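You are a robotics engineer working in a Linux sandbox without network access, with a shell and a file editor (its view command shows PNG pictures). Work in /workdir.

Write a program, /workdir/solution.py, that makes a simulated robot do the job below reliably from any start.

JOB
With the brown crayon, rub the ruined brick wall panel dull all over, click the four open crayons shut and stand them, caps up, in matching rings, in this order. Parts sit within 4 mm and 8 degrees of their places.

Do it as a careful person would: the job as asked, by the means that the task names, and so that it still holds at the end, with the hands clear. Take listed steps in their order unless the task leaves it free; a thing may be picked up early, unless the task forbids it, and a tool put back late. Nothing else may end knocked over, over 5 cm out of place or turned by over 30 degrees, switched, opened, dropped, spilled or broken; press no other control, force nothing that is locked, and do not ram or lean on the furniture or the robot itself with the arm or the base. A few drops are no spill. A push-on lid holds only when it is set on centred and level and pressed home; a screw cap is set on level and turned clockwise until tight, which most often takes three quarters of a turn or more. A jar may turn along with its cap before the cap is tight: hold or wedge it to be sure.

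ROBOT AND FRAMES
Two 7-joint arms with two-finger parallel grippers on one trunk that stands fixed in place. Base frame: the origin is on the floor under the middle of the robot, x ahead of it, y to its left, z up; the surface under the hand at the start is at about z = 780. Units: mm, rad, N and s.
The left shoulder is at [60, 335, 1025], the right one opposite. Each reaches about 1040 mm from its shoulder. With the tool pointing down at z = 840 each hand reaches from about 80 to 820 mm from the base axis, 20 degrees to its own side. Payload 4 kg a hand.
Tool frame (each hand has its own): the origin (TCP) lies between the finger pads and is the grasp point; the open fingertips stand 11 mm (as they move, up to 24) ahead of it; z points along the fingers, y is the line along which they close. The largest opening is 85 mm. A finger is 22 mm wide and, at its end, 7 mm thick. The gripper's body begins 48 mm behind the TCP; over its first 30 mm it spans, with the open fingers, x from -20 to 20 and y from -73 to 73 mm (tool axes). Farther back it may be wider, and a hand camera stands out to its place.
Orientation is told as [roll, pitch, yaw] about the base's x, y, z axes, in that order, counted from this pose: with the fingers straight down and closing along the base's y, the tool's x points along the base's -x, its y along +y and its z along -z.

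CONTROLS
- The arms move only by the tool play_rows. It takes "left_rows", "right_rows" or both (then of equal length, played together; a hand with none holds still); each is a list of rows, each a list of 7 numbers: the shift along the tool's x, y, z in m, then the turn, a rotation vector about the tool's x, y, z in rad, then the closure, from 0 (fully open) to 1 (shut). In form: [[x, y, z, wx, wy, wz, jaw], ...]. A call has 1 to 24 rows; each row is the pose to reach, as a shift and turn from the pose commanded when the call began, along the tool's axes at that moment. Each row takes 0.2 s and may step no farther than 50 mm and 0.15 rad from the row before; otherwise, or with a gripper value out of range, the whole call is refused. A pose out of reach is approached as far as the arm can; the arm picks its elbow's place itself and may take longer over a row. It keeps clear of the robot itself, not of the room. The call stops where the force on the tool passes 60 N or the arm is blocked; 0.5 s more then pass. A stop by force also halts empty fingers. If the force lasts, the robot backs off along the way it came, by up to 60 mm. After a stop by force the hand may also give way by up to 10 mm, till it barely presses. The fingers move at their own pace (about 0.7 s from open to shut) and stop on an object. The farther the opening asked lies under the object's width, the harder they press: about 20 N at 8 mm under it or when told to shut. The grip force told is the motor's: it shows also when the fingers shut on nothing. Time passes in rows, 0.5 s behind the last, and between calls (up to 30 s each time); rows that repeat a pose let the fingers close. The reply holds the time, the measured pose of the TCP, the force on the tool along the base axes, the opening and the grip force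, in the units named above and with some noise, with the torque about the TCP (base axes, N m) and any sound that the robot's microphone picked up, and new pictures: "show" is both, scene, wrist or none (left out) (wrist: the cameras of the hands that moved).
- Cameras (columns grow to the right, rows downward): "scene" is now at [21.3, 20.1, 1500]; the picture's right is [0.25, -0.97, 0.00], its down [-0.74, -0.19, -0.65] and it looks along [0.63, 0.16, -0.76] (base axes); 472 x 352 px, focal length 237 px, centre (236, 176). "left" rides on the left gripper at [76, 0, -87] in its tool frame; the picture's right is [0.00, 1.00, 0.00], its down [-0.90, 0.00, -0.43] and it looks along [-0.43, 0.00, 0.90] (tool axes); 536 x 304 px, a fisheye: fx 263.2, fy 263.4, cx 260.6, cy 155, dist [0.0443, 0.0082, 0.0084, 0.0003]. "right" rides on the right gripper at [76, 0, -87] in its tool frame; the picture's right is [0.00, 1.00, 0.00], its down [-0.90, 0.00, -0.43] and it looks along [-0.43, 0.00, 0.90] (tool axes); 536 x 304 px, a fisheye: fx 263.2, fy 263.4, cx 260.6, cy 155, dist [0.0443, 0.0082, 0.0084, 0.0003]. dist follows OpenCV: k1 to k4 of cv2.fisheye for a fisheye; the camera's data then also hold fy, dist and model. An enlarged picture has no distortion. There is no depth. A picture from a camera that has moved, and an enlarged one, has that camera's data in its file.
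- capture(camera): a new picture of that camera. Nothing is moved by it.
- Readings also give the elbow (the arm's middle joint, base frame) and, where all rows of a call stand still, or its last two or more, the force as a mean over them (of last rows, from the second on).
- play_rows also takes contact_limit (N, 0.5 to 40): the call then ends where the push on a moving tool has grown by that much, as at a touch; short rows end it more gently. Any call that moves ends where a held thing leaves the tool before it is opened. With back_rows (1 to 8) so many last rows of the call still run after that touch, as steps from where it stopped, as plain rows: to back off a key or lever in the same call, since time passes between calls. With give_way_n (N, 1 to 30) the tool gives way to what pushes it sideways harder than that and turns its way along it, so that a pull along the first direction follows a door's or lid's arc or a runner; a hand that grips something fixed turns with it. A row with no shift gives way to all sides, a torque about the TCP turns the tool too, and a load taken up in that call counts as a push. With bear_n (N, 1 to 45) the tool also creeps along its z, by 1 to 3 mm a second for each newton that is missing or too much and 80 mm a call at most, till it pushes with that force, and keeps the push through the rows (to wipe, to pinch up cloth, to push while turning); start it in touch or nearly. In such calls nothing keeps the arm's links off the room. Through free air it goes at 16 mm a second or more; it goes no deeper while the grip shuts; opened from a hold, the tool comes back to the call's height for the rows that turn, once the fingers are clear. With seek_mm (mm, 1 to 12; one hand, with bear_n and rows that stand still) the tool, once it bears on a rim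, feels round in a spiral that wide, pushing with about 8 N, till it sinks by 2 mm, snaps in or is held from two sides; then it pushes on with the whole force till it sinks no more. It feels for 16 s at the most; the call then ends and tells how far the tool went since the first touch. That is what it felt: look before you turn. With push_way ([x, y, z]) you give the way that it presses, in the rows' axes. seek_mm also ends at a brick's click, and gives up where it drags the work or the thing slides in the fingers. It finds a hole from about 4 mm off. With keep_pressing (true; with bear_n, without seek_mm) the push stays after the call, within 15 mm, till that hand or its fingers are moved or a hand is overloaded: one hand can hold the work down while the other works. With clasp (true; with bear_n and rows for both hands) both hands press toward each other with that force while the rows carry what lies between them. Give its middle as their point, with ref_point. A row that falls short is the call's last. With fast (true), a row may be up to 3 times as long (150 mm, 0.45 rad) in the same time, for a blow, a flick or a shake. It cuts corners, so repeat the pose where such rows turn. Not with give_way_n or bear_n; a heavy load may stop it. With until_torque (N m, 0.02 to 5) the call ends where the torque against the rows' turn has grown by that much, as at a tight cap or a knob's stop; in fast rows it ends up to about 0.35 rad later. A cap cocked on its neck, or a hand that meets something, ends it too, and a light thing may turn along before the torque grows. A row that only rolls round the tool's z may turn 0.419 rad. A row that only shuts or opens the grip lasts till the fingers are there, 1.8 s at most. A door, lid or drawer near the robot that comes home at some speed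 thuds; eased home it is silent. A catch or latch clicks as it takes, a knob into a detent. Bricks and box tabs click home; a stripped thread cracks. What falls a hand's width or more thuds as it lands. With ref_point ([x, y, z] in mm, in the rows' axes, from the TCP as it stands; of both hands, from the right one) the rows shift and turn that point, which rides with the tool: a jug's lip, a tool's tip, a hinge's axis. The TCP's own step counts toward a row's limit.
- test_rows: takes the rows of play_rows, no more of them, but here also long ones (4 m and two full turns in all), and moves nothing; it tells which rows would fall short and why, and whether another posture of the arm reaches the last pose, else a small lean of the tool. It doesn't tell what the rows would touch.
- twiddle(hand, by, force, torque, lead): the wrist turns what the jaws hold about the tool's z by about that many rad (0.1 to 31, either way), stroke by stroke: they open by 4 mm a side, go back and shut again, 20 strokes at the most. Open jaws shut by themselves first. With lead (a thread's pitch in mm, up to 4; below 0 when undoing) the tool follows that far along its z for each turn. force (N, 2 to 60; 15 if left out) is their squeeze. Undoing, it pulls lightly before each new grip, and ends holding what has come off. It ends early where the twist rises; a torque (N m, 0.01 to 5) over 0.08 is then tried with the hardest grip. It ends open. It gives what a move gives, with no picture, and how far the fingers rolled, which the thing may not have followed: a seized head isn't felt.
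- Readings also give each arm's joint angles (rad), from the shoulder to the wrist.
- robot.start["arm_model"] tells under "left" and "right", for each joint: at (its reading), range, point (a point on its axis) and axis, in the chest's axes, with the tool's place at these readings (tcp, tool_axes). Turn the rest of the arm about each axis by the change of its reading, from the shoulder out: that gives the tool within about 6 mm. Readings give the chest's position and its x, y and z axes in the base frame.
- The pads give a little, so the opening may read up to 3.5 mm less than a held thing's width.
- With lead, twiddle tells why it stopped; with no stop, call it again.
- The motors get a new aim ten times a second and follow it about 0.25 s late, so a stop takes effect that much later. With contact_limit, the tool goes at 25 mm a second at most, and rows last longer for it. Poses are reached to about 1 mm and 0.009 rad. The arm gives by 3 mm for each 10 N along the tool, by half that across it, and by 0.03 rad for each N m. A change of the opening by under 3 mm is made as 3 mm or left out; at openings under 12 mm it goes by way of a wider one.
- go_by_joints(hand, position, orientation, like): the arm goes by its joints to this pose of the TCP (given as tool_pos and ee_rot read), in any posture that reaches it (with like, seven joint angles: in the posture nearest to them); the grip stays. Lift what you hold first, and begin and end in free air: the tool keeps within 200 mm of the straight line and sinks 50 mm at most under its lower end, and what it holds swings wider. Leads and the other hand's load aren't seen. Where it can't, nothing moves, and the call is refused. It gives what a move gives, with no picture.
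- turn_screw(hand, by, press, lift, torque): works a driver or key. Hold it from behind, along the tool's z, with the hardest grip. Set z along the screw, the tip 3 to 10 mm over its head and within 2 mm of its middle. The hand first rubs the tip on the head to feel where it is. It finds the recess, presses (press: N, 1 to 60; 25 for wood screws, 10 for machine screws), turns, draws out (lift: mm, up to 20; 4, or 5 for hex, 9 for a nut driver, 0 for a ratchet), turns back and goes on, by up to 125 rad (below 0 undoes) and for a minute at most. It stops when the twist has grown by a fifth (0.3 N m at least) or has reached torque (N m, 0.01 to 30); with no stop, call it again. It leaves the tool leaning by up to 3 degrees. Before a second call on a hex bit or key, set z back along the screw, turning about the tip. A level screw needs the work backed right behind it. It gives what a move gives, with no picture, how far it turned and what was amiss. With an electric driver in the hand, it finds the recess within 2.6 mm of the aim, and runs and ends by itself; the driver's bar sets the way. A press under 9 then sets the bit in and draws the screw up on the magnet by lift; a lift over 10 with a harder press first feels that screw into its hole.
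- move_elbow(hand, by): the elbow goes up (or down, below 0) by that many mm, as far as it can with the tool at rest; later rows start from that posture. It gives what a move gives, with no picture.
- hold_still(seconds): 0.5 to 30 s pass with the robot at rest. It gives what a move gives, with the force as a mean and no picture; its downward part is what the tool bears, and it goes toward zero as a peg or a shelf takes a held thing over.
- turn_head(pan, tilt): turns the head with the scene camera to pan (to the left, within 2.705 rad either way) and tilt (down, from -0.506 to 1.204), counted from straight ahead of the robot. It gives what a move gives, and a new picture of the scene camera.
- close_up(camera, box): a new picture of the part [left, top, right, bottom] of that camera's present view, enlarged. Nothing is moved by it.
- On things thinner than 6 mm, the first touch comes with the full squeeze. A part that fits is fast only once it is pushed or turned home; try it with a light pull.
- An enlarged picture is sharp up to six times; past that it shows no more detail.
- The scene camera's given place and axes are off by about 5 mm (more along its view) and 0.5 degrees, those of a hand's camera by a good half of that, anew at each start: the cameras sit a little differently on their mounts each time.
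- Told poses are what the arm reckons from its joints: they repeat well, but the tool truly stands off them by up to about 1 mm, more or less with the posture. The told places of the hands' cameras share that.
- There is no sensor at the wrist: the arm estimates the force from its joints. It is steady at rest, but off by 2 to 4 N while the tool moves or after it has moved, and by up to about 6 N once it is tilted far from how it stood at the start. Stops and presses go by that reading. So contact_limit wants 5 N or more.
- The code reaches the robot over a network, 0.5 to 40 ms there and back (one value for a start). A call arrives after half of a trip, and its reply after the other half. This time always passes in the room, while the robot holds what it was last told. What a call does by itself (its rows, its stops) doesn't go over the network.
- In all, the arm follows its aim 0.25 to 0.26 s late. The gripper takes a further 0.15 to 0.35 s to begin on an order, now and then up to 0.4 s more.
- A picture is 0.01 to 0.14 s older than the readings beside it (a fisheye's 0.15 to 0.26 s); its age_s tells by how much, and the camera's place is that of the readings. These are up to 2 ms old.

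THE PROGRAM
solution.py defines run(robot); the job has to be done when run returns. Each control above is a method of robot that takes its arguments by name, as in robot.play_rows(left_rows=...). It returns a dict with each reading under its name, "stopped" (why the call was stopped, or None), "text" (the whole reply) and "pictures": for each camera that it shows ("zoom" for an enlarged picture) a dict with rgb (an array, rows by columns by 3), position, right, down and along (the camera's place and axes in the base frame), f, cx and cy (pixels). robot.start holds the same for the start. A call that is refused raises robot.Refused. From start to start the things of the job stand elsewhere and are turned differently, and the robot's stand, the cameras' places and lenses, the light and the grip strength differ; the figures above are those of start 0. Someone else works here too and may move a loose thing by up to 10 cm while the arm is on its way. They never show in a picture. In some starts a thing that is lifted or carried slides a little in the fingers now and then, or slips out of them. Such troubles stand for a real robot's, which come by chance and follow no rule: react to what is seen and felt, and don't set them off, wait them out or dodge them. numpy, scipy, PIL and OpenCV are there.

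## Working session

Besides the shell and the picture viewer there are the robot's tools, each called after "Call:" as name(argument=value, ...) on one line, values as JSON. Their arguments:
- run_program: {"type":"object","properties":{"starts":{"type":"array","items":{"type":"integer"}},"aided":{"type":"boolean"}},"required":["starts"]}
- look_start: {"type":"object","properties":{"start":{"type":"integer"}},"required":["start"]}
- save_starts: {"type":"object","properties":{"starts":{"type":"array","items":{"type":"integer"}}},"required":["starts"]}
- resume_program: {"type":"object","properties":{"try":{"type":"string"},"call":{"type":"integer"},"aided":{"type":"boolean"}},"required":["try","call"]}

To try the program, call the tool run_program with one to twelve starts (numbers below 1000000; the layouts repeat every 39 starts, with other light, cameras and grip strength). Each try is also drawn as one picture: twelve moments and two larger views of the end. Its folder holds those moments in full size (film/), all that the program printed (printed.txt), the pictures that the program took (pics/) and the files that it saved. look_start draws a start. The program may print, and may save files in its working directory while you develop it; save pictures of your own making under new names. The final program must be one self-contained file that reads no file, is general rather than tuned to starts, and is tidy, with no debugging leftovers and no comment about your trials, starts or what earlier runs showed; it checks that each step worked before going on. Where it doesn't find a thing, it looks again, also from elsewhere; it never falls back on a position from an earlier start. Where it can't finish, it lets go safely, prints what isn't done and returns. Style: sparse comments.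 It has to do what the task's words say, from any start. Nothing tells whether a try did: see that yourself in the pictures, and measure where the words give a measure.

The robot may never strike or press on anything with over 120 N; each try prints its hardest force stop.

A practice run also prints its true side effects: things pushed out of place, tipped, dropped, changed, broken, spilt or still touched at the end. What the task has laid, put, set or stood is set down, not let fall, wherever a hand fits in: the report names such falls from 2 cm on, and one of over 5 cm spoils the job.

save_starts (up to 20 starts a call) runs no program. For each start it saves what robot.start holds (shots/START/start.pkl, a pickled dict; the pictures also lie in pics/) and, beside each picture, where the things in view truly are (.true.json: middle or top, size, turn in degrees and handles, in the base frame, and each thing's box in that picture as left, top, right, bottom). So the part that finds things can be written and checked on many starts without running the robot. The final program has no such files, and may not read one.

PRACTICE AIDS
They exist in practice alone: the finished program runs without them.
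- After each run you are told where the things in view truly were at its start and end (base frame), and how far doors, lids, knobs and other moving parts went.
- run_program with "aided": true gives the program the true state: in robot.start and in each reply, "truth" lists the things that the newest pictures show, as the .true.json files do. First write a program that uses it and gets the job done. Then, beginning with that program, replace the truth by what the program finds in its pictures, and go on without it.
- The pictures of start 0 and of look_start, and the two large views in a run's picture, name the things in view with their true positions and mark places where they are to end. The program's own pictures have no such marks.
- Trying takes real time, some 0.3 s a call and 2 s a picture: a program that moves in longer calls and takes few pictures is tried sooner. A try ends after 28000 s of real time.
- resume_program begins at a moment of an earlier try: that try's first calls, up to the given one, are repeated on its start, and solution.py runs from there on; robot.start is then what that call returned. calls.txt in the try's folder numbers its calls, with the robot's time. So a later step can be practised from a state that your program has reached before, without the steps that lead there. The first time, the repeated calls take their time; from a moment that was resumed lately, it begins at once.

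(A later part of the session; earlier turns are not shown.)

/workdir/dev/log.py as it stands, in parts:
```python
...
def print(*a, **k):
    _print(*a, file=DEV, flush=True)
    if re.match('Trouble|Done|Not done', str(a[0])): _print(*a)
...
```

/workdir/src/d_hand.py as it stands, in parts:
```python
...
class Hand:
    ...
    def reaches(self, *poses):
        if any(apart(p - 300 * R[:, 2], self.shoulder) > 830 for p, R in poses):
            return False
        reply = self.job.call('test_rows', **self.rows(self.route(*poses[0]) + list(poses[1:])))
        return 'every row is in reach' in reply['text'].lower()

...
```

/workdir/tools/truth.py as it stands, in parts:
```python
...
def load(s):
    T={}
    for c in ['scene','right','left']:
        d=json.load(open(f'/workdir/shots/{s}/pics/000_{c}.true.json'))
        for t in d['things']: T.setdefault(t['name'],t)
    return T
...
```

```bash
cd /workdir; cat src/e_job.py | tail -n +401
```

```text
        rise = math.tan(skew) * (us - us.mean())
        vs = np.linspace(-1, 1, 23) * (width + abs(rise[0]) + 4) + 4 * (self.sweeps[hand] % 3 - 1)
        return [list(zip(hand.side * us[::way], np.clip(np.linspace(a, b, len(us)) + rise[::way], -width, width)))
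                for a, b, way in zip(vs, vs[1:], itertools.cycle((1, -1)))]

    def rub(self, hand):
        """Rub slowly, lest the wax be pushed in, and the way the fingers close, lest the crayon turn between them."""
        def pose(u, v, skew, lift=0.0):
            panel = self.places['panel']
            fingers = level(panel.angle - math.pi / 2 - hand.side * skew)
            return hand.held.hand_pose(hand.held.span[1], panel.at(u, v) + lift * UP, -UP, fingers)

        holder = self.other(hand)
        self.fetch(hand, 'brown crayon', RUBBING_GRIP)
        self.hold_panel(holder)
        length, width = (half - RIM for half in self.places['panel'].half)
        corners = list(itertools.product((hand.side * length, -4.0 * hand.side), (-width, width)))
        skew = hand.choose((0.3, 0.15, 0.45, 0.6, 0.8), lambda skew: [pose(*c, skew) for c in corners], enough=ROOMY)
        if not skew:
            raise Trouble('the panel is out of reach')
        hand.travel(*pose(hand.side * 20, 0, skew, 28))
        force = float(np.clip(RUBBING_FORCE + hand.idle_force(), 1.0, 8.0))
        self.check_wax(hand, *pose(0, 0, skew, 10))
        while self.sweeps[hand] < self.sweeps_wanted:
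            lanes = self.lanes(hand, skew)
            hand.move(*pose(*lanes[0][0], skew, 10))
            if not hand.touch_down(*pose(*lanes[0][0], skew), 24):
                raise Trouble('the crayon did not meet the panel')
            start = hand.pos[2]
            for lane in lanes:
                height = hand.pos[2]
                hand.bear([(flat(p) + height * UP, R) for p, R in (pose(u, v, skew) for u, v in lane)], force)
                if abs(hand.pos[2] - start) > 4:
                    raise Trouble('the crayon gave way on the panel')
            hand.lift(16)
            if not self.panel_stays(holder):
                raise Trouble('the panel has moved')
            self.check_wax(hand, *pose(0, 0, skew, 10))
            self.sweeps[hand] += 1
        holder.lift(45)
        self.lay(hand, self.left)

    def check_wax(self, hand, p, R):
        """Show the crayon to both cameras, since it may creep round between the fingers."""
        hand.move(p, R)
        views = [hand.view(hand.rod.points(), 22), self.other(hand).view(hand.rod.at(np.array([25.0, 70.0])), 22)]
        score, seen = fit_held(hand.held, *hand.pose, views)
        tip = seen.points()[1]
        if score > 0.25 and apart(tip, hand.held.points()[1]) > 3.5:
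            axis = unit((tip - hand.held.at(RUBBING_GRIP.s)) * [1, 0, 1])
            hand.held = replace(seen, centre=tip - seen.span[1] * axis, axis=axis)
        if abs(angle_between(hand.held.axis, X) - RUBBING_GRIP.slant) > 0.15:
            raise Trouble('the brown crayon has turned in the fingers')

    def panel_redness(self):
        """Always from the same viewpoint, so that before and after can be compared."""
        panel = self.where('panel')
        hand, x, y = self.viewpoint = self.viewpoint or self.lookouts('panel')[0]
        self.look_down(hand, x, y)
        view = hand.view(circle(panel.centre, 100), 0)
        score, panel = fit_panel(view, panel)
        if score < 0.35:
            self.doubted.add('panel')
            raise Trouble('the panel has moved')
        return redness(view, panel)

    def check_panel(self):
        """A panel that does not look dull gets a second coat."""
        self.dull = np.mean(self.fresh - self.panel_redness() > 0.02) > 0.75
        if not self.dull:
            self.sweeps_wanted += SWEEPS

    # ------------------------------------------------------------ capping

    def meeting_pose(self, hand, distance):
        """Crayon and cap face each other along y, their ends that far from the meeting point."""
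        roll = math.radians(50 if hand is self.left else -20)
        return hand.held.hand_pose(hand.held.span[1], MEETING + hand.side * distance * Y, -hand.side * Y,
                                   -UP * math.cos(roll) - X * math.sin(roll))

    def inspect_both(self, search):
        crayon, cap = self.left.rod, self.right.rod
        points = np.vstack([crayon.at(np.array([15.0, crayon.span[1]])), cap.at(np.array([0.0, CAP_HALF]))])
        views = [hand.view(points, 16 if search else 12) for hand in self.hands]
        self.left.inspect(views, search)
        self.right.inspect(views[::-1], search)

    def cap_pose(self, s):
        """The right hand's pose that has the cap's mouth at place s of the crayon."""
        crayon = self.left.rod
        return self.right.held.hand_pose(CAP_HALF, crayon.at(s), -crayon.axis, self.right.rot[:, 2])

    def mouth(self):
        crayon = self.left.rod
        return (self.right.rod.at(CAP_HALF) - crayon.centre) @ crayon.axis

    def cap(self, colour):
        left, right = self.hands
        self.bring_within_reach(left, colour + ' crayon', CAPPING_GRIP)
        self.fetch(right, colour + ' cap', CAP_GRIP)
        self.fetch(left, colour + ' crayon', CAPPING_GRIP)
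        tip = left.held.span[1]
        left.travel(*self.meeting_pose(left, 0))
        right.travel(*self.meeting_pose(right, 70))
        right.move(*self.meeting_pose(right, 30))
        for hand in self.hands:
            hand.inspect()
        if pinch(left.held) > 20 or pinch(right.held) > 8:
            raise Trouble('too little of the crayon or cap stands out of the fingers')
        left.move(*self.meeting_pose(left, 0))
        for _ in range(3):
            self.line_up(tip)
            if self.push_cap_home():
                break
            for _ in range(2):
                right.move(*self.cap_pose(tip + 11), 8.0)
        else:
            raise Trouble(f'the {colour} cap did not click')
        self.shut.add(colour)
        left.held, right.held = replace(left.held, kind='shut'), None
        right.set_gap(20)
        right.set_gap(34)
        right.move(right.pos - 25 * right.rot[:, 2] - 20 * Y + 25 * UP)
        self.lay(left, left)

    def line_up(self, tip):
        """Bring the cap's mouth before the wax, until both cameras see it in line."""
        for k in range(4):
            self.right.settle(*self.cap_pose(tip + (6 if k else 11)))
            self.inspect_both(k == 0)
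            if k and apart(self.right.pos, self.cap_pose(self.mouth())[0]) < 1.2:
                break
        self.right.settle(*self.cap_pose(tip + 3), 0.3)

    def push_cap_home(self):
        right, self.clicked = self.right, False
        for s in (46.0, SHOULDER - 2):
            if right.feel(*self.cap_pose(s), 6.0):
                break
        for limit in (13.0, 19.0):
            if not self.clicked and self.mouth() < SHOULDER + 9:
                right.feel(right.pos + 2.2 * limit * right.rod.axis, right.rot, limit)
        return self.clicked

    # ------------------------------------------------------------ standing

    def watch(self, ring):
        """Have the right hand look at the ring from the side, across the left hand's line of sight."""
        def pose(option):
            heading, lean = option
            R = turn(0.45 * X - lean * Y) @ pointing_down(0.0)
            return ring + 200 * UP - 245 * level(heading) - R @ CAMERA, R

        hand = self.right
        hand.jaw = 0.8
        option = hand.choose([(1.25, 0.1), (1.15, 0.25), (1.0, 0.4), (0.9, 0.55)], lambda option: [pose(option)])
        if not option:
            raise Trouble('the stand is out of reach')
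        hand.travel(*pose(option))
        hand.move(hand.pos)

    def see_ring(self, colour, views):
        rings = self.places['stand'].rings
        scores, points = zip(*(fit_ring(view, rings[colour], colour) for view in views))
        if min(scores) < 0.5:
            self.doubted.add('stand')
            raise Trouble(f'the {colour} ring is not where it was')
        rings[colour] = cross_sights(views, points) if len(views) > 1 else points[0]
        return rings[colour]

    def lower_crayon(self, p, R):
        """From the pose p, R at the ring's mouth down to its floor. A crayon caught half way is stirred free."""
        hand = self.left
        hand.settle(p + 3 * UP, R)
        for _ in range(4):
            hand.feel(p - 52 * UP, R)
            depth = p[2] - hand.pos[2]
            if not 6 < depth < 30:
                return depth >= 30
            free = p + (3 - depth) * UP
            hand.play([(q, R) for q in [free, *circle(free, 2.0)[::3], free, free]])
        return False

    def stand_up(self, colour):
        def pose(lift, fingers):
            return hand.held.hand_pose(KNOB_END, ring + lift * UP, UP, fingers)

        hand = self.left
        ring = self.where('stand').rings[colour]
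        self.fetch(hand, colour + ' crayon', STANDING_GRIP)
        if colour not in self.shut:
            raise Trouble(f'the {colour} crayon has lost its cap')
        ways = [level(a) for a in (0.1, 0.35, -0.15)]
        fingers = next((way for way in ways if hand.reaches(pose(25, way), pose(-45, way))), None)
        if fingers is None:
            raise Trouble('the stand is out of reach')
        self.watch(ring)
        ring = self.see_ring(colour, [self.right.view(circle(ring, 18), 14)])
        hand.travel(*pose(24, fingers))
        for aside in (0.0, -1.5, 1.5):
            for k in range(4):
                points = np.vstack([circle(ring, 18), hand.rod.at(np.array([KNOB_END, 10.0]))])
                views = [h.view(points, 14) for h in self.hands]
                ring = self.see_ring(colour, views)
                hand.inspect(views, k == 0)
                if k and apart(hand.pos[:2], pose(0, fingers)[0][:2]) < 2:
                    break
                hand.settle(*pose(14, fingers))
            p, R = pose(0, fingers)
            if self.lower_crayon(p + aside * Y, R):
                break
            hand.move(flat(hand.pos) + (p[2] + 20) * UP)
        else:
            raise Trouble(f'the {colour} crayon did not go into its ring')
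        hand.move(hand.pos + 0.8 * UP)
        crayon, hand.held = hand.rod, None
        self.stood.add(colour)
        hand.set_gap(19)
        hand.set_gap(28)
        hand.move(hand.pos - 50 * hand.rot[:, 2] - 30 * fingers, step=12.0)
        if standing_likeness(self.right.view(crayon.at(np.array([-20.0, 75.0])), 20), crayon) < 0.3:
            self.stood.remove(colour)
            self.lose(crayon)
            raise Trouble(f'the {colour} crayon does not stand in its ring')

    # ------------------------------------------------------------ the whole

    def let_go(self):
        """Back both hands off and lay down whatever they hold."""
        if self.left.held and self.right.held and self.left.rod.distance(self.right.rod) < 12:
            self.right.move(self.right.pos - 45 * self.right.rod.axis, step=8.0)
        for hand in self.hands:
            hand.lift(35)
        for hand in self.hands:
            if hand.held:
                self.lay(hand, hand)

    def to_do(self):
        """The steps that are left, in their order; the far rings are filled first."""
        stand = self.places.get('stand')
        far_first = sorted(COLOURS, key=lambda c: -stand.rings[c] @ level(0.1)) if stand else COLOURS
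        steps = [('finding the things', self.survey)] if self.fresh is None else []
        if not self.dull and self.sweeps_wanted <= 2 * SWEEPS:
            steps += [(f'rubbing the {hand.name} half of the panel', partial(self.rub, hand))
                      for hand in (self.right, self.left) if self.sweeps[hand] < self.sweeps_wanted]
            steps += [('checking the panel', self.check_panel)]
        steps += [(f'capping the {c} crayon', partial(self.cap, c)) for c in COLOURS if c not in self.shut]
        steps += [(f'standing the {c} crayon', partial(self.stand_up, c)) for c in far_first if c not in self.stood]
        return steps

    def try_to(self, step):
        try:
            if self.unsettled:
                self.let_go()
            self.unsettled = False
            for hand in self.hands:
                hand.unwind()
            step()
        except (Trouble, ValueError) as trouble:
            self.unsettled = True
            print(f'Trouble: {trouble}.')

    def work(self):
        tries = Counter()
        while self.to_do():
            what, step = self.to_do()[0]
            tries[what, self.sweeps.total()] += 1
            if max(tries.values()) > 6:
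                break
            self.try_to(step)
        for hand in self.hands * 2:
            self.try_to(hand.rest)
        undone = ['dulling the panel all over'] * (not self.dull) + [what for what, _ in self.to_do()]
        print('Not done: ' + ', '.join(undone) + '.' if undone else 'Done.')


def run(robot):
    Job(robot).work()
```

```bash
cd /workdir; ls runs | tail -20; d=$(ls -d runs/039*35102*); echo $d; ls $d | head; wc -l $d/calls.txt; head -5 $d/calls.txt | cut -c1-250; cat $d/printed.txt; ls dev; cat dev/track.py; cat tools/track.py
```

```text
038_start157
038_start158
038_start159
038_start160
038_start161
038_start162
038_start163
039_start1018
039_start11730
039_start2039
039_start23400
039_start3127
039_start35102
039_start4299
039_start46825
039_start5468
039_start6640
039_start7813
039_start8984
040_start35102
runs/039_start35102
calls.txt
film
film.png
pics
printed.txt
solution.py
955 runs/039_start35102/calls.txt
1 3.8 s go_by_joints
2 8.5 s play_rows
3 8.5 s close_up
4 11.7 s play_rows
5 12.6 s play_rows
Trouble: the fingers did not get round the red crayon.
Trouble: the fingers did not get round the red crayon.
Trouble: the green ring is not where it was.
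Done.
base.py
d1.py
dbg.py
drop.py
e1.py
e2.py
e3.py
e4.py
e5.py
e6.py
e7.py
e8.py
exp_wax.py
exp_wax2.py
exp_wax3.py
log.py
rubonly.py
track.py


def tweak(job):
    last = {}
    _play2 = Hand.play
    def play(self, poses, **k):
        before = self.pos
        r = _play2(self, poses, **k)
        if job.fresh is not None and 'bear_n' not in k and apart(before, self.pos) > 8:
            for t in job.robot.capture(camera='scene').get('truth') or []:
                if t['name'] == 'crayon stand':
                    say(job, 'STAND', t['centre'], t['yaw'], self.name, before, '->', self.pos, 'other', job.other(self).pos, sys._getframe(2).f_code.co_name)
        return r
    Hand.play = play
    def stop(self, colour): raise SystemExit('enough')
    Job.cap = stop
exec(open('/workdir/tools/lib.py').read())
import os
d=glob.glob(f'/workdir/runs/{sys.argv[1]}')[0]; what=sys.argv[2]; x,y=map(float,sys.argv[3:5])
fs=sorted(glob.glob(d+'/pics/*.png'),key=lambda f:int(os.path.basename(f).split('_')[0]))
for f in fs:
    V=View(loadpic(f)); c=np.array([x,y,STAND_TOP if what=='stand' else PANEL_TOP])
    if 'scene' in f or not V.sees(c,10) or V.axes[2]@(c-V.eye)<0: continue
    r=sorted((find_stand if what=='stand' else find_panel)(V,(x-160,x+160,y-160,y+160)),key=lambda t:-t[0])
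    if r and r[0][0]>0.45: print(os.path.basename(f),round(float(r[0][0]),2),r[0][1].centre[:2],'eye',V.eye)
```

```bash
cd /workdir; timeout 500 python3 tools/track.py 039_start35102 stand 710 95 | head -30; awk 'NR<=330' runs/039_start35102/calls.txt | awk '{printf "%s:%s:%s ", $1,$2,$4} END{print ""}' | sed 's/play_rows/p/g; s/close_up/Z/g; s/capture/C/g; s/test_rows/t/g'; ls runs/039_start35102/pics | grep png | head -50 | tr '\n' ' '
```

```text
021_left.png 0.99 [707.27  92.37] eye [ 513.2  149.  1156.2]
022_zoom.png 1.0 [708.3   93.16] eye [ 513.3  149.  1156.1]
052_left.png 1.0 [708.06  92.67] eye [ 593.9  193.8 1158.1]
853_zoom.png 0.57 [687.85  82.98] eye [ 658.6 -115.7 1034.9]
869_left.png 1.0 [682.99  83.89] eye [ 594.8  192.7 1156.8]
870_zoom.png 1.0 [683.45  84.43] eye [ 594.8  192.7 1156.7]
887_zoom.png 0.67 [687.43  82.76] eye [ 630.4 -123.5 1033.3]
890_zoom.png 0.85 [687.04  85.67] eye [575.4  98.6 949.1]
891_zoom.png 0.82 [687.63  82.85] eye [ 630.5 -123.4 1033.3]
893_zoom.png 0.84 [687.27  86.08] eye [575.8  98.6 940.5]
903_zoom.png 0.7 [687.46  82.79] eye [ 630.4 -123.5 1033.2]
922_zoom.png 0.64 [687.68  82.89] eye [ 633.7 -173.  1034.6]
926_zoom.png 0.76 [687.03  85.98] eye [579.   50.  949.5]
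927_zoom.png 0.81 [687.86  82.77] eye [ 633.7 -173.1 1034.6]
931_zoom.png 0.73 [686.97  85.96] eye [578.8  48.1 939.8]
932_zoom.png 0.73 [687.89  82.93] eye [ 633.7 -173.1 1034.6]
941_zoom.png 0.71 [687.88  82.89] eye [ 633.7 -173.1 1034.5]
966_zoom.png 0.7 [687.14  82.71] eye [ 580.3 -125.6 1033.7]
971_zoom.png 0.68 [687.16  82.77] eye [ 580.3 -125.6 1033.7]
978_zoom.png 0.66 [687.24  82.7 ] eye [ 580.3 -125.6 1033.6]
1003_zoom.png 0.58 [684.54 135.89] eye [528.6  46.1 949.4]
1004_zoom.png 0.73 [687.41  82.51] eye [ 582.7 -175.8 1034.4]
1006_zoom.png 0.57 [684.42 135.66] eye [528.7  46.8 941.9]
1007_zoom.png 0.72 [687.39  82.71] eye [ 582.6 -175.8 1034.4]
1016_zoom.png 0.7 [687.26  82.68] eye [ 582.6 -175.8 1034.3]
1:3.8:go_by_joints 2:8.5:p 3:8.5:Z 4:11.7:p 5:12.6:p 6:12.6:C 7:17.4:p 8:22.1:p 9:22.1:Z 10:25.3:p 11:26.2:p 12:26.2:C 13:30.9:p 14:35.6:p 15:36.6:p 16:36.6:C 17:37.2:Z 18:38.1:Z 19:48.7:Z 20:53.9:Z 21:56.8:Z 22:57.2:Z 23:60.6:Z 24:61.8:Z 25:66.7:p 26:71.5:p 27:72.4:p 28:72.4:C 29:73.2:Z 30:77.7:Z 31:82.8:Z 32:83.4:Z 33:86.2:Z 34:87.7:Z 35:92.7:p 36:97.5:p 37:98.4:p 38:98.4:C 39:107.2:p 40:111.9:p 41:112.8:p 42:112.8:C 43:116.5:Z 44:121.4:p 45:122.3:p 46:122.3:C 47:122.3:Z 48:122.5:t 49:122.5:t 50:127.9:p 51:129.4:p 52:130.3:p 53:130.3:Z 54:133.9:p 55:135.4:p 56:136.3:p 57:138.4:p 58:139.3:p 59:140.9:p 60:142.2:p 61:147.1:p 62:147.2:t 63:151.9:p 64:152.8:p 65:152.8:Z 66:154.8:p 67:157.9:p 68:159.7:p 69:161.2:p 70:161.2:C 71:161.4:t 72:166.1:p 73:167.0:p 74:167.9:p 75:168.8:p 76:169.8:p 77:170.9:p 78:170.9:Z 79:170.9:Z 80:174.2:p 81:175.7:p 82:179.6:p 83:183.5:p 84:187.4:p 85:191.3:p 86:195.3:p 87:199.2:p 88:203.1:p 89:207.0:p 90:210.9:p 91:214.8:p 92:218.7:p 93:222.7:p 94:226.6:p 95:230.5:p 96:234.4:p 97:238.3:p 98:242.2:p 99:246.2:p 100:250.1:p 101:254.0:p 102:257.9:p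 103:261.8:p 104:262.7:p 105:262.7:C 106:264.4:p 107:264.4:Z 108:264.4:Z 109:267.6:p 110:269.1:p 111:273.0:p 112:276.9:p 113:280.9:p 114:284.8:p 115:288.7:p 116:292.6:p 117:296.5:p 118:300.4:p 119:304.3:p 120:308.2:p 121:312.2:p 122:316.1:p 123:320.0:p 124:323.9:p 125:327.9:p 126:331.8:p 127:335.7:p 128:339.6:p 129:343.5:p 130:347.5:p 131:351.4:p 132:355.3:p 133:356.9:p 134:356.9:C 135:359.3:p 136:359.3:Z 137:359.3:Z 138:362.2:p 139:363.9:p 140:367.8:p 141:371.7:p 142:375.6:p 143:379.5:p 144:383.4:p 145:387.4:p 146:391.3:p 147:395.2:p 148:399.1:p 149:403.0:p 150:407.0:p 151:410.9:p 152:414.8:p 153:418.7:p 154:422.6:p 155:426.6:p 156:430.5:p 157:434.4:p 158:438.3:p 159:442.2:p 160:446.1:p 161:450.0:p 162:451.1:p 163:451.1:C 164:452.7:p 165:452.7:Z 166:452.8:Z 167:455.6:p 168:459.0:p 169:463.7:p 170:463.7:t 171:469.3:p 172:469.3:Z 173:470.7:p 174:472.3:p 175:473.2:p 176:474.5:p 177:475.8:p 178:476.9:p 179:481.7:p 180:481.7:t 181:481.7:t 182:487.3:p 183:488.2:p 184:488.2:Z 185:490.9:p 186:492.4:p 187:493.3:p 188:495.4:p 189:496.3:p 190:497.6:p 191:498.9:p 192:504.0:p 193:504.1:t 194:509.8:p 195:510.8:p 196:510.8:Z 197:513.1:p 198:516.2:p 199:518.1:p 200:519.6:p 201:519.6:C 202:519.8:t 203:525.1:p 204:526.6:p 205:527.5:p 206:528.4:p 207:529.5:p 208:530.4:p 209:531.3:p 210:531.4:Z 211:531.4:Z 212:534.5:p 213:536.2:p 214:540.1:p 215:544.0:p 216:547.9:p 217:551.8:p 218:555.7:p 219:559.7:p 220:563.6:p 221:567.5:p 222:571.4:p 223:575.3:p 224:579.3:p 225:583.2:p 226:587.1:p 227:591.0:p 228:594.9:p 229:598.9:p 230:602.8:p 231:606.7:p 232:610.6:p 233:614.5:p 234:618.4:p 235:622.3:p 236:623.2:p 237:623.2:C 238:625.0:p 239:625.0:Z 240:625.0:Z 241:628.3:p 242:629.9:p 243:633.8:p 244:637.8:p 245:641.7:p 246:645.6:p 247:649.5:p 248:653.4:p 249:657.3:p 250:661.2:p 251:665.2:p 252:669.1:p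 253:673.0:p 254:676.9:p 255:680.8:p 256:684.7:p 257:688.6:p 258:692.6:p 259:696.5:p 260:700.4:p 261:704.3:p 262:708.3:p 263:712.2:p 264:716.1:p 265:717.0:p 266:717.0:C 267:718.6:p 268:718.6:Z 269:718.7:Z 270:721.9:p 271:723.5:p 272:727.4:p 273:731.3:p 274:735.3:p 275:739.2:p 276:743.1:p 277:747.0:p 278:750.9:p 279:754.8:p 280:758.7:p 281:762.7:p 282:766.6:p 283:770.5:p 284:774.4:p 285:778.4:p 286:782.3:p 287:786.2:p 288:790.1:p 289:794.0:p 290:797.9:p 291:801.9:p 292:805.8:p 293:809.7:p 294:810.6:p 295:810.6:C 296:812.2:p 297:812.2:Z 298:812.2:Z 299:815.2:p 300:818.3:p 301:823.0:p 302:823.1:t 303:828.4:p 304:828.4:Z 305:829.7:p 306:831.3:p 307:832.2:p 308:833.5:p 309:834.9:p 310:836.0:p 311:840.7:p 312:846.5:p 313:847.4:p 314:847.4:C 315:847.4:Z 316:852.2:p 317:852.3:t 318:852.3:t 319:852.3:t 320:857.1:p 321:858.0:p 322:858.0:Z 323:859.7:p 324:861.8:p 325:862.9:p 326:863.8:p 327:865.9:p 328:867.4:p 329:868.7:p 330:873.5:p 
000_left.png 000_right.png 000_scene.png 004_zoom.png 007_left.png 011_zoom.png 015_right.png 021_left.png 022_zoom.png 023_zoom.png 024_zoom.png 026_zoom.png 028_zoom.png 029_zoom.png 030_zoom.png 032_zoom.png 038_right.png 039_zoom.png 040_zoom.png 042_zoom.png 044_zoom.png 045_zoom.png 046_zoom.png 052_left.png 058_right.png 059_zoom.png 063_right.png 064_zoom.png 071_zoom.png 085_zoom.png 091_left.png 1000_zoom.png 1003_zoom.png 1004_zoom.png 1006_zoom.png 1007_zoom.png 100_zoom.png 1016_zoom.png 101_zoom.png 134_left.png 136_zoom.png 137_zoom.png 168_left.png 170_zoom.png 171_zoom.png 201_left.png 203_zoom.png 204_zoom.png 211_zoom.png 224_zoom.png 
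```

```bash
cd /workdir; cat > dev/probe.py <<'E'
def run(robot):
    s = robot.start
    print('L', s.get('left_tool_pos'), s.get('left_ee_rot'), 'R', s.get('right_tool_pos'), s.get('right_ee_rot'), 'clock', s.get('clock'))
    for cam in ('scene', 'left', 'right'):
        r = robot.capture(camera=cam)
        for t in r.get('truth') or []:
            if t['name'] == 'crayon stand' or 'panel' in t['name']:
                print(cam, t['name'], t['centre'], t['yaw'])
E
cp dev/probe.py solution.py
```

```text
(no output)
```

Call:
resume_program(try="039_start35102", call=178, aided=true)

```text
start 35102: the program ran to its end; ended at 477 s after 3 calls; force stops 0; side effects: none; picture: runs/041_start35102/film.png
truly, at the start (base frame, mm): brown crayon middle [579.0, -204.0, 794.0], turned -128.0 degrees; ruined brick wall panel middle [713.0, -145.0, 790.0], turned -104.0 degrees; crayon stand middle [710.0, 95.0, 810.0], turned -90.0 degrees; red crayon middle [605.0, 65.0, 794.0], turned 0.0 degrees; green crayon middle [550.0, 65.0, 794.0], turned 0.0 degrees; yellow crayon middle [825.0, -270.0, 794.0], turned 0.0 degrees; red crayon cap middle [680.0, -10.0, 794.0], turned 90.0 degrees; brown crayon cap middle [680.0, -290.0, 806.0], turned -90.0 degrees; green crayon cap middle [565.0, -60.0, 794.0], turned 90.0 degrees; yellow crayon cap middle [750.0, -260.0, 794.0], turned 90.0 degrees; brown crayon twist knob middle [547.0, -244.0, 794.0], turned to 1260.0 degrees (shut 0.0, open 1260.0); brown crayon stick middle [613.0, -162.0, 794.0], slid to 28.0 (shut 0.0, open 28.0); wet paste panel middle [570.0, -425.0, 782.0], turned -96.0 degrees; glass craft mat middle [695.0, -100.0, 783.0], turned -90.0 degrees; green crayon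 stick middle [550.0, 26.0, 794.0], slid to 14.0 (shut 0.0, open 28.0); green crayon twist knob middle [550.0, 117.0, 794.0], turned to 630.0 degrees (shut 0.0, open 1260.0)
truly, at the end (base frame, mm): brown crayon middle [369.0, 50.0, 787.0], turned 0.0 degrees; ruined brick wall panel middle [713.0, -146.0, 790.0], turned -104.0 degrees; crayon stand middle [681.0, 86.0, 810.0], turned -87.0 degrees; red crayon middle [605.0, 65.0, 794.0], turned 0.0 degrees; green crayon middle [550.0, 65.0, 794.0], turned 0.0 degrees; brown crayon stick middle [317.0, 50.0, 787.0], slid to 26.9 (shut 0.0, open 28.0); brown crayon twist knob middle [421.0, 50.0, 787.0], turned to 1208.6 degrees (shut 0.0, open 1260.0); green crayon stick middle [550.0, 25.0, 794.0], slid to 14.0 (shut 0.0, open 28.0); green crayon twist knob middle [550.0, 117.0, 794.0], turned to 630.0 degrees (shut 0.0, open 1260.0); blank grey board middle [565.0, 380.0, 781.0], turned -93.0 degrees; red crayon twist knob middle [605.0, 117.0, 794.0], turned to 630.0 degrees (shut 0.0, open 1260.0); glazed brick panel middle [575.0, 230.0, 782.0], turned -85.0 degrees; blank grey board middle [655.0, 385.0, 781.0], turned -86.0 degrees; backing board middle [670.0, 245.0, 781.0], turned -94.0 degrees; glass craft mat middle [695.0, -100.0, 783.0], turned -90.0 degrees; black crayon twist knob middle [754.0, 320.0, 791.0], turned to 630.0 degrees (shut 0.0, open 1260.0)
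truly, parts that move: brown crayon twist knob turns from 0 (shut) to 1260 (open) degrees: 1260 at the start, 1208.6 to 1260 on the way, 1208.6 at the end; brown crayon stick slides from 0 (shut) to 28 (open) mm: 28 at the start, 26.8 to 28 on the way, 26.9 at the end; green crayon stick slides from 0 (shut) to 28 (open) mm: 14 at the start, 14 to 14 on the way, 14 at the end; green crayon twist knob turns from 0 (shut) to 1260 (open) degrees: 630 at the start, 630 to 630 on the way, 630 at the end; red crayon twist knob turns from 0 (shut) to 1260 (open) degrees: 630 at the start, 630 to 630 on the way, 630 at the end; red crayon stick slides from 0 (shut) to 28 (open) mm: 14 at the start, 14 to 14 on the way, 14 at the end; white crayon twist knob turns from 0 (shut) to 1260 (open) degrees: 630 at the start, 630 to 630 on the way, 630 at the end; yellow crayon twist knob turns from 0 (shut) to 1260 (open) degrees: 630 at the start, 630 to 630 on the way, 630 at the end
L [371.0, 341.0, 928.9] [-0.001, 0.002, 0.997] R [361.4, 50.4, 850.5] [-0.005, 0.796, -0.005] clock 476.9
scene ruined brick wall panel [713.0, -146.0, 790.0] -104.0
scene crayon stand [681.0, 86.0, 810.0] -87.0
left ruined brick wall panel [713.0, -146.0, 790.0] -104.0
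left crayon stand [681.0, 86.0, 810.0] -87.0
right ruined brick wall panel [713.0, -146.0, 790.0] -104.0
right crayon stand [681.0, 86.0, 810.0] -87.0
right glazed brick panel [575.0, 230.0, 782.0] -85.0
```

Call:
resume_program(try="039_start35102", call=168, aided=true)

```text
start 35102: the program ran to its end; ended at 459 s after 3 calls; force stops 0; side effects: crayon brown is still touched; picture: runs/042_start35102/film.png
truly, at the start (base frame, mm): brown crayon middle [579.0, -204.0, 794.0], turned -128.0 degrees; ruined brick wall panel middle [713.0, -145.0, 790.0], turned -104.0 degrees; crayon stand middle [710.0, 95.0, 810.0], turned -90.0 degrees; red crayon middle [605.0, 65.0, 794.0], turned 0.0 degrees; green crayon middle [550.0, 65.0, 794.0], turned 0.0 degrees; yellow crayon middle [825.0, -270.0, 794.0], turned 0.0 degrees; red crayon cap middle [680.0, -10.0, 794.0], turned 90.0 degrees; brown crayon cap middle [680.0, -290.0, 806.0], turned -90.0 degrees; green crayon cap middle [565.0, -60.0, 794.0], turned 90.0 degrees; yellow crayon cap middle [750.0, -260.0, 794.0], turned 90.0 degrees; brown crayon twist knob middle [547.0, -244.0, 794.0], turned to 1260.0 degrees (shut 0.0, open 1260.0); brown crayon stick middle [613.0, -162.0, 794.0], slid to 28.0 (shut 0.0, open 28.0); wet paste panel middle [570.0, -425.0, 782.0], turned -96.0 degrees; glass craft mat middle [695.0, -100.0, 783.0], turned -90.0 degrees; green crayon stick middle [550.0, 26.0, 794.0], slid to 14.0 (shut 0.0, open 28.0); green crayon twist knob middle [550.0, 117.0, 794.0], turned to 630.0 degrees (shut 0.0, open 1260.0)
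truly, at the end (base frame, mm): brown crayon middle [715.0, -147.0, 873.0], turned 3.0 degrees; ruined brick wall panel middle [713.0, -146.0, 790.0], turned -104.0 degrees; crayon stand middle [710.0, 95.0, 810.0], turned -90.0 degrees; red crayon middle [605.0, 65.0, 794.0], turned 0.0 degrees; green crayon middle [550.0, 65.0, 794.0], turned 0.0 degrees; yellow crayon middle [825.0, -270.0, 794.0], turned 0.0 degrees; red crayon cap middle [680.0, -10.0, 794.0], turned 90.0 degrees; brown crayon cap middle [680.0, -290.0, 806.0], turned -90.0 degrees; green crayon cap middle [565.0, -60.0, 794.0], turned 90.0 degrees; yellow crayon cap middle [750.0, -260.0, 794.0], turned 90.0 degrees; brown crayon stick middle [714.0, -147.0, 821.0], slid to 26.9 (shut 0.0, open 28.0); brown crayon twist knob middle [716.0, -147.0, 925.0], turned to 1208.6 degrees (shut 0.0, open 1260.0); glass craft mat middle [695.0, -100.0, 783.0], turned -90.0 degrees; weathered brick panel middle [815.0, 60.0, 788.0], turned -86.0 degrees; red crayon stick middle [605.0, 25.0, 794.0], slid to 14.0 (shut 0.0, open 28.0); practice brick panel middle [828.0, -80.0, 788.0], turned -93.0 degrees
truly, parts that move: brown crayon twist knob turns from 0 (shut) to 1260 (open) degrees: 1260 at the start, 1208.6 to 1260 on the way, 1208.6 at the end; brown crayon stick slides from 0 (shut) to 28 (open) mm: 28 at the start, 26.8 to 28 on the way, 26.9 at the end; green crayon stick slides from 0 (shut) to 28 (open) mm: 14 at the start, 14 to 14 on the way, 14 at the end; green crayon twist knob turns from 0 (shut) to 1260 (open) degrees: 630 at the start, 630 to 630 on the way, 630 at the end; red crayon twist knob turns from 0 (shut) to 1260 (open) degrees: 630 at the start, 630 to 630 on the way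, 630 at the end; red crayon stick slides from 0 (shut) to 28 (open) mm: 14 at the start, 14 to 14 on the way, 14 at the end; white crayon twist knob turns from 0 (shut) to 1260 (open) degrees: 630 at the start, 630 to 630 on the way, 630 at the end; yellow crayon twist knob turns from 0 (shut) to 1260 (open) degrees: 630 at the start, 630 to 630 on the way, 630 at the end
L [731.8, 22.5, 869.3] [0.0, 0.799, 1.539] R [696.7, -148.6, 864.2] [0.002, -0.782, 0.049] clock 459.0
scene ruined brick wall panel [713.0, -146.0, 790.0] -104.0
scene crayon stand [710.0, 95.0, 810.0] -90.0
scene weathered brick panel [815.0, 60.0, 788.0] -86.0
scene practice brick panel [828.0, -80.0, 788.0] -93.0
left ruined brick wall panel [713.0, -146.0, 790.0] -104.0
left crayon stand [710.0, 95.0, 810.0] -90.0
left weathered brick panel [815.0, 60.0, 788.0] -86.0
left practice brick panel [828.0, -80.0, 788.0] -93.0
right ruined brick wall panel [713.0, -146.0, 790.0] -104.0
right crayon stand [710.0, 95.0, 810.0] -90.0
right weathered brick panel [815.0, 60.0, 788.0] -86.0
right practice brick panel [828.0, -80.0, 788.0] -93.0
```

Call:
resume_program(try="039_start35102", call=169, aided=true)

```text
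start 35102: the program ran to its end; ended at 464 s after 3 calls; force stops 0; side effects: crayon brown is still touched; picture: runs/043_start35102/film.png
truly, at the start (base frame, mm): brown crayon middle [579.0, -204.0, 794.0], turned -128.0 degrees; ruined brick wall panel middle [713.0, -145.0, 790.0], turned -104.0 degrees; crayon stand middle [710.0, 95.0, 810.0], turned -90.0 degrees; red crayon middle [605.0, 65.0, 794.0], turned 0.0 degrees; green crayon middle [550.0, 65.0, 794.0], turned 0.0 degrees; yellow crayon middle [825.0, -270.0, 794.0], turned 0.0 degrees; red crayon cap middle [680.0, -10.0, 794.0], turned 90.0 degrees; brown crayon cap middle [680.0, -290.0, 806.0], turned -90.0 degrees; green crayon cap middle [565.0, -60.0, 794.0], turned 90.0 degrees; yellow crayon cap middle [750.0, -260.0, 794.0], turned 90.0 degrees; brown crayon twist knob middle [547.0, -244.0, 794.0], turned to 1260.0 degrees (shut 0.0, open 1260.0); brown crayon stick middle [613.0, -162.0, 794.0], slid to 28.0 (shut 0.0, open 28.0); wet paste panel middle [570.0, -425.0, 782.0], turned -96.0 degrees; glass craft mat middle [695.0, -100.0, 783.0], turned -90.0 degrees; green crayon stick middle [550.0, 26.0, 794.0], slid to 14.0 (shut 0.0, open 28.0); green crayon twist knob middle [550.0, 117.0, 794.0], turned to 630.0 degrees (shut 0.0, open 1260.0)
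truly, at the end (base frame, mm): brown crayon middle [715.0, -147.0, 873.0], turned 3.0 degrees; ruined brick wall panel middle [713.0, -146.0, 790.0], turned -104.0 degrees; crayon stand middle [681.0, 86.0, 810.0], turned -87.0 degrees; red crayon middle [605.0, 65.0, 794.0], turned 0.0 degrees; green crayon middle [550.0, 65.0, 794.0], turned 0.0 degrees; yellow crayon middle [825.0, -270.0, 794.0], turned 0.0 degrees; red crayon cap middle [680.0, -10.0, 794.0], turned 90.0 degrees; brown crayon cap middle [680.0, -290.0, 806.0], turned -90.0 degrees; yellow crayon cap middle [750.0, -260.0, 794.0], turned 90.0 degrees; brown crayon stick middle [714.0, -147.0, 821.0], slid to 26.9 (shut 0.0, open 28.0); glass craft mat middle [695.0, -100.0, 783.0], turned -90.0 degrees; yellow crayon twist knob middle [825.0, -218.0, 794.0], turned to 630.0 degrees (shut 0.0, open 1260.0); practice brick panel middle [828.0, -80.0, 788.0], turned -93.0 degrees; yellow crayon stick middle [825.0, -310.0, 794.0], slid to 14.0 (shut 0.0, open 28.0); green crayon stick middle [550.0, 25.0, 794.0], slid to 14.0 (shut 0.0, open 28.0); blank grey board middle [565.0, 380.0, 781.0], turned -93.0 degrees
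truly, parts that move: brown crayon twist knob turns from 0 (shut) to 1260 (open) degrees: 1260 at the start, 1208.6 to 1260 on the way, 1208.6 at the end; brown crayon stick slides from 0 (shut) to 28 (open) mm: 28 at the start, 26.9 to 28 on the way, 26.9 at the end; green crayon stick slides from 0 (shut) to 28 (open) mm: 14 at the start, 14 to 14 on the way, 14 at the end; green crayon twist knob turns from 0 (shut) to 1260 (open) degrees: 630 at the start, 630 to 630 on the way, 630 at the end; yellow crayon twist knob turns from 0 (shut) to 1260 (open) degrees: 630 at the start, 630 to 630 on the way, 630 at the end; yellow crayon stick slides from 0 (shut) to 28 (open) mm: 14 at the start, 14 to 14 on the way, 14 at the end
L [370.9, 341.1, 929.0] [-0.001, 0.002, 0.997] R [696.7, -148.4, 864.3] [0.002, -0.782, 0.049] clock 463.7
scene ruined brick wall panel [713.0, -146.0, 790.0] -104.0
scene crayon stand [681.0, 86.0, 810.0] -87.0
scene practice brick panel [828.0, -80.0, 788.0] -93.0
left ruined brick wall panel [713.0, -146.0, 790.0] -104.0
left crayon stand [681.0, 86.0, 810.0] -87.0
left practice brick panel [828.0, -80.0, 788.0] -93.0
right ruined brick wall panel [713.0, -146.0, 790.0] -104.0
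right crayon stand [681.0, 86.0, 810.0] -87.0
right practice brick panel [828.0, -80.0, 788.0] -93.0
```

```bash
cd /workdir; cat build.sh; grep -n "STAND_TOP\b" src/a_geometry.py src/b_vision.py | head; sed -n 1,60p src/a_geometry.py; python3 - <<'E'
import json,glob
f=sorted(glob.glob('/workdir/shots/2/pics/*scene*.true.json'))[0]
for t in json.load(open(f)):
    if 'stand' in t['name']: print(t)
E
```

```text
#!/bin/bash
# usage: build.sh [extra files...]
cd /workdir && cat src/a_geometry.py src/b_vision.py src/c_things.py src/d_hand.py src/e_job.py "$@" > solution.py && python3 -c "import ast;ast.parse(open('solution.py').read())" && wc -l solution.py
src/a_geometry.py:21:STAND_TOP, RING_PITCH, RING_RADIUS = MAT + 48, 50.0, 17.5
"""Rub the brick panel with the brown crayon, cap the four crayons and stand them in their rings."""
import itertools
import math
import re
from collections import Counter, defaultdict
from contextlib import suppress
from dataclasses import dataclass, replace
from functools import partial

import cv2
import numpy as np
from scipy.optimize import least_squares
from scipy.spatial.transform import Rotation

X, Y, UP = np.eye(3)
COLOURS = ('brown', 'yellow', 'green', 'red')

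# Heights in the base frame and sizes of the things, in mm.
TABLE, MAT = 780.0, 786.0
PANEL_HALF, PANEL_TOP = (73.0, 55.0), MAT + 7
STAND_TOP, RING_PITCH, RING_RADIUS = MAT + 48, 50.0, 17.5
RADIUS = 7.5
BENCH = (250.0, 870.0, -480.0, 480.0)
KNOB_END, SHOULDER, CAP_HALF = -61.0, 35.5, 20.0

# In the tool's axes, in mm.
FINGERTIP = 23.5
PAD_MIDDLE = np.array([0.0, 0.0, 15.0])
CAMERA = np.array([76.0, 0.0, -87.0])

# Least room around the hand, in mm; its model is a little larger than the hand.
ROOMY, TIGHT = -3.0, -12.0


class Trouble(Exception):
    """A step did not go as it should and has to be tried again."""


def unit(v):
    return np.asarray(v, float) / np.linalg.norm(v)


def turn(vector):
    return Rotation.from_rotvec(vector).as_matrix()


def level(angle):
    return np.array([math.cos(angle), math.sin(angle), 0.0])


def bearing(v):
    return math.atan2(v[1], v[0])


def flat(v):
    return np.array([v[0], v[1], 0.0])


def apart(a, b):
    return float(np.linalg.norm(np.asarray(a) - b))Traceback (most recent call last):
  File "<stdin>", line 4, in <module>
TypeError: string indices must be integers, not 'str'
```

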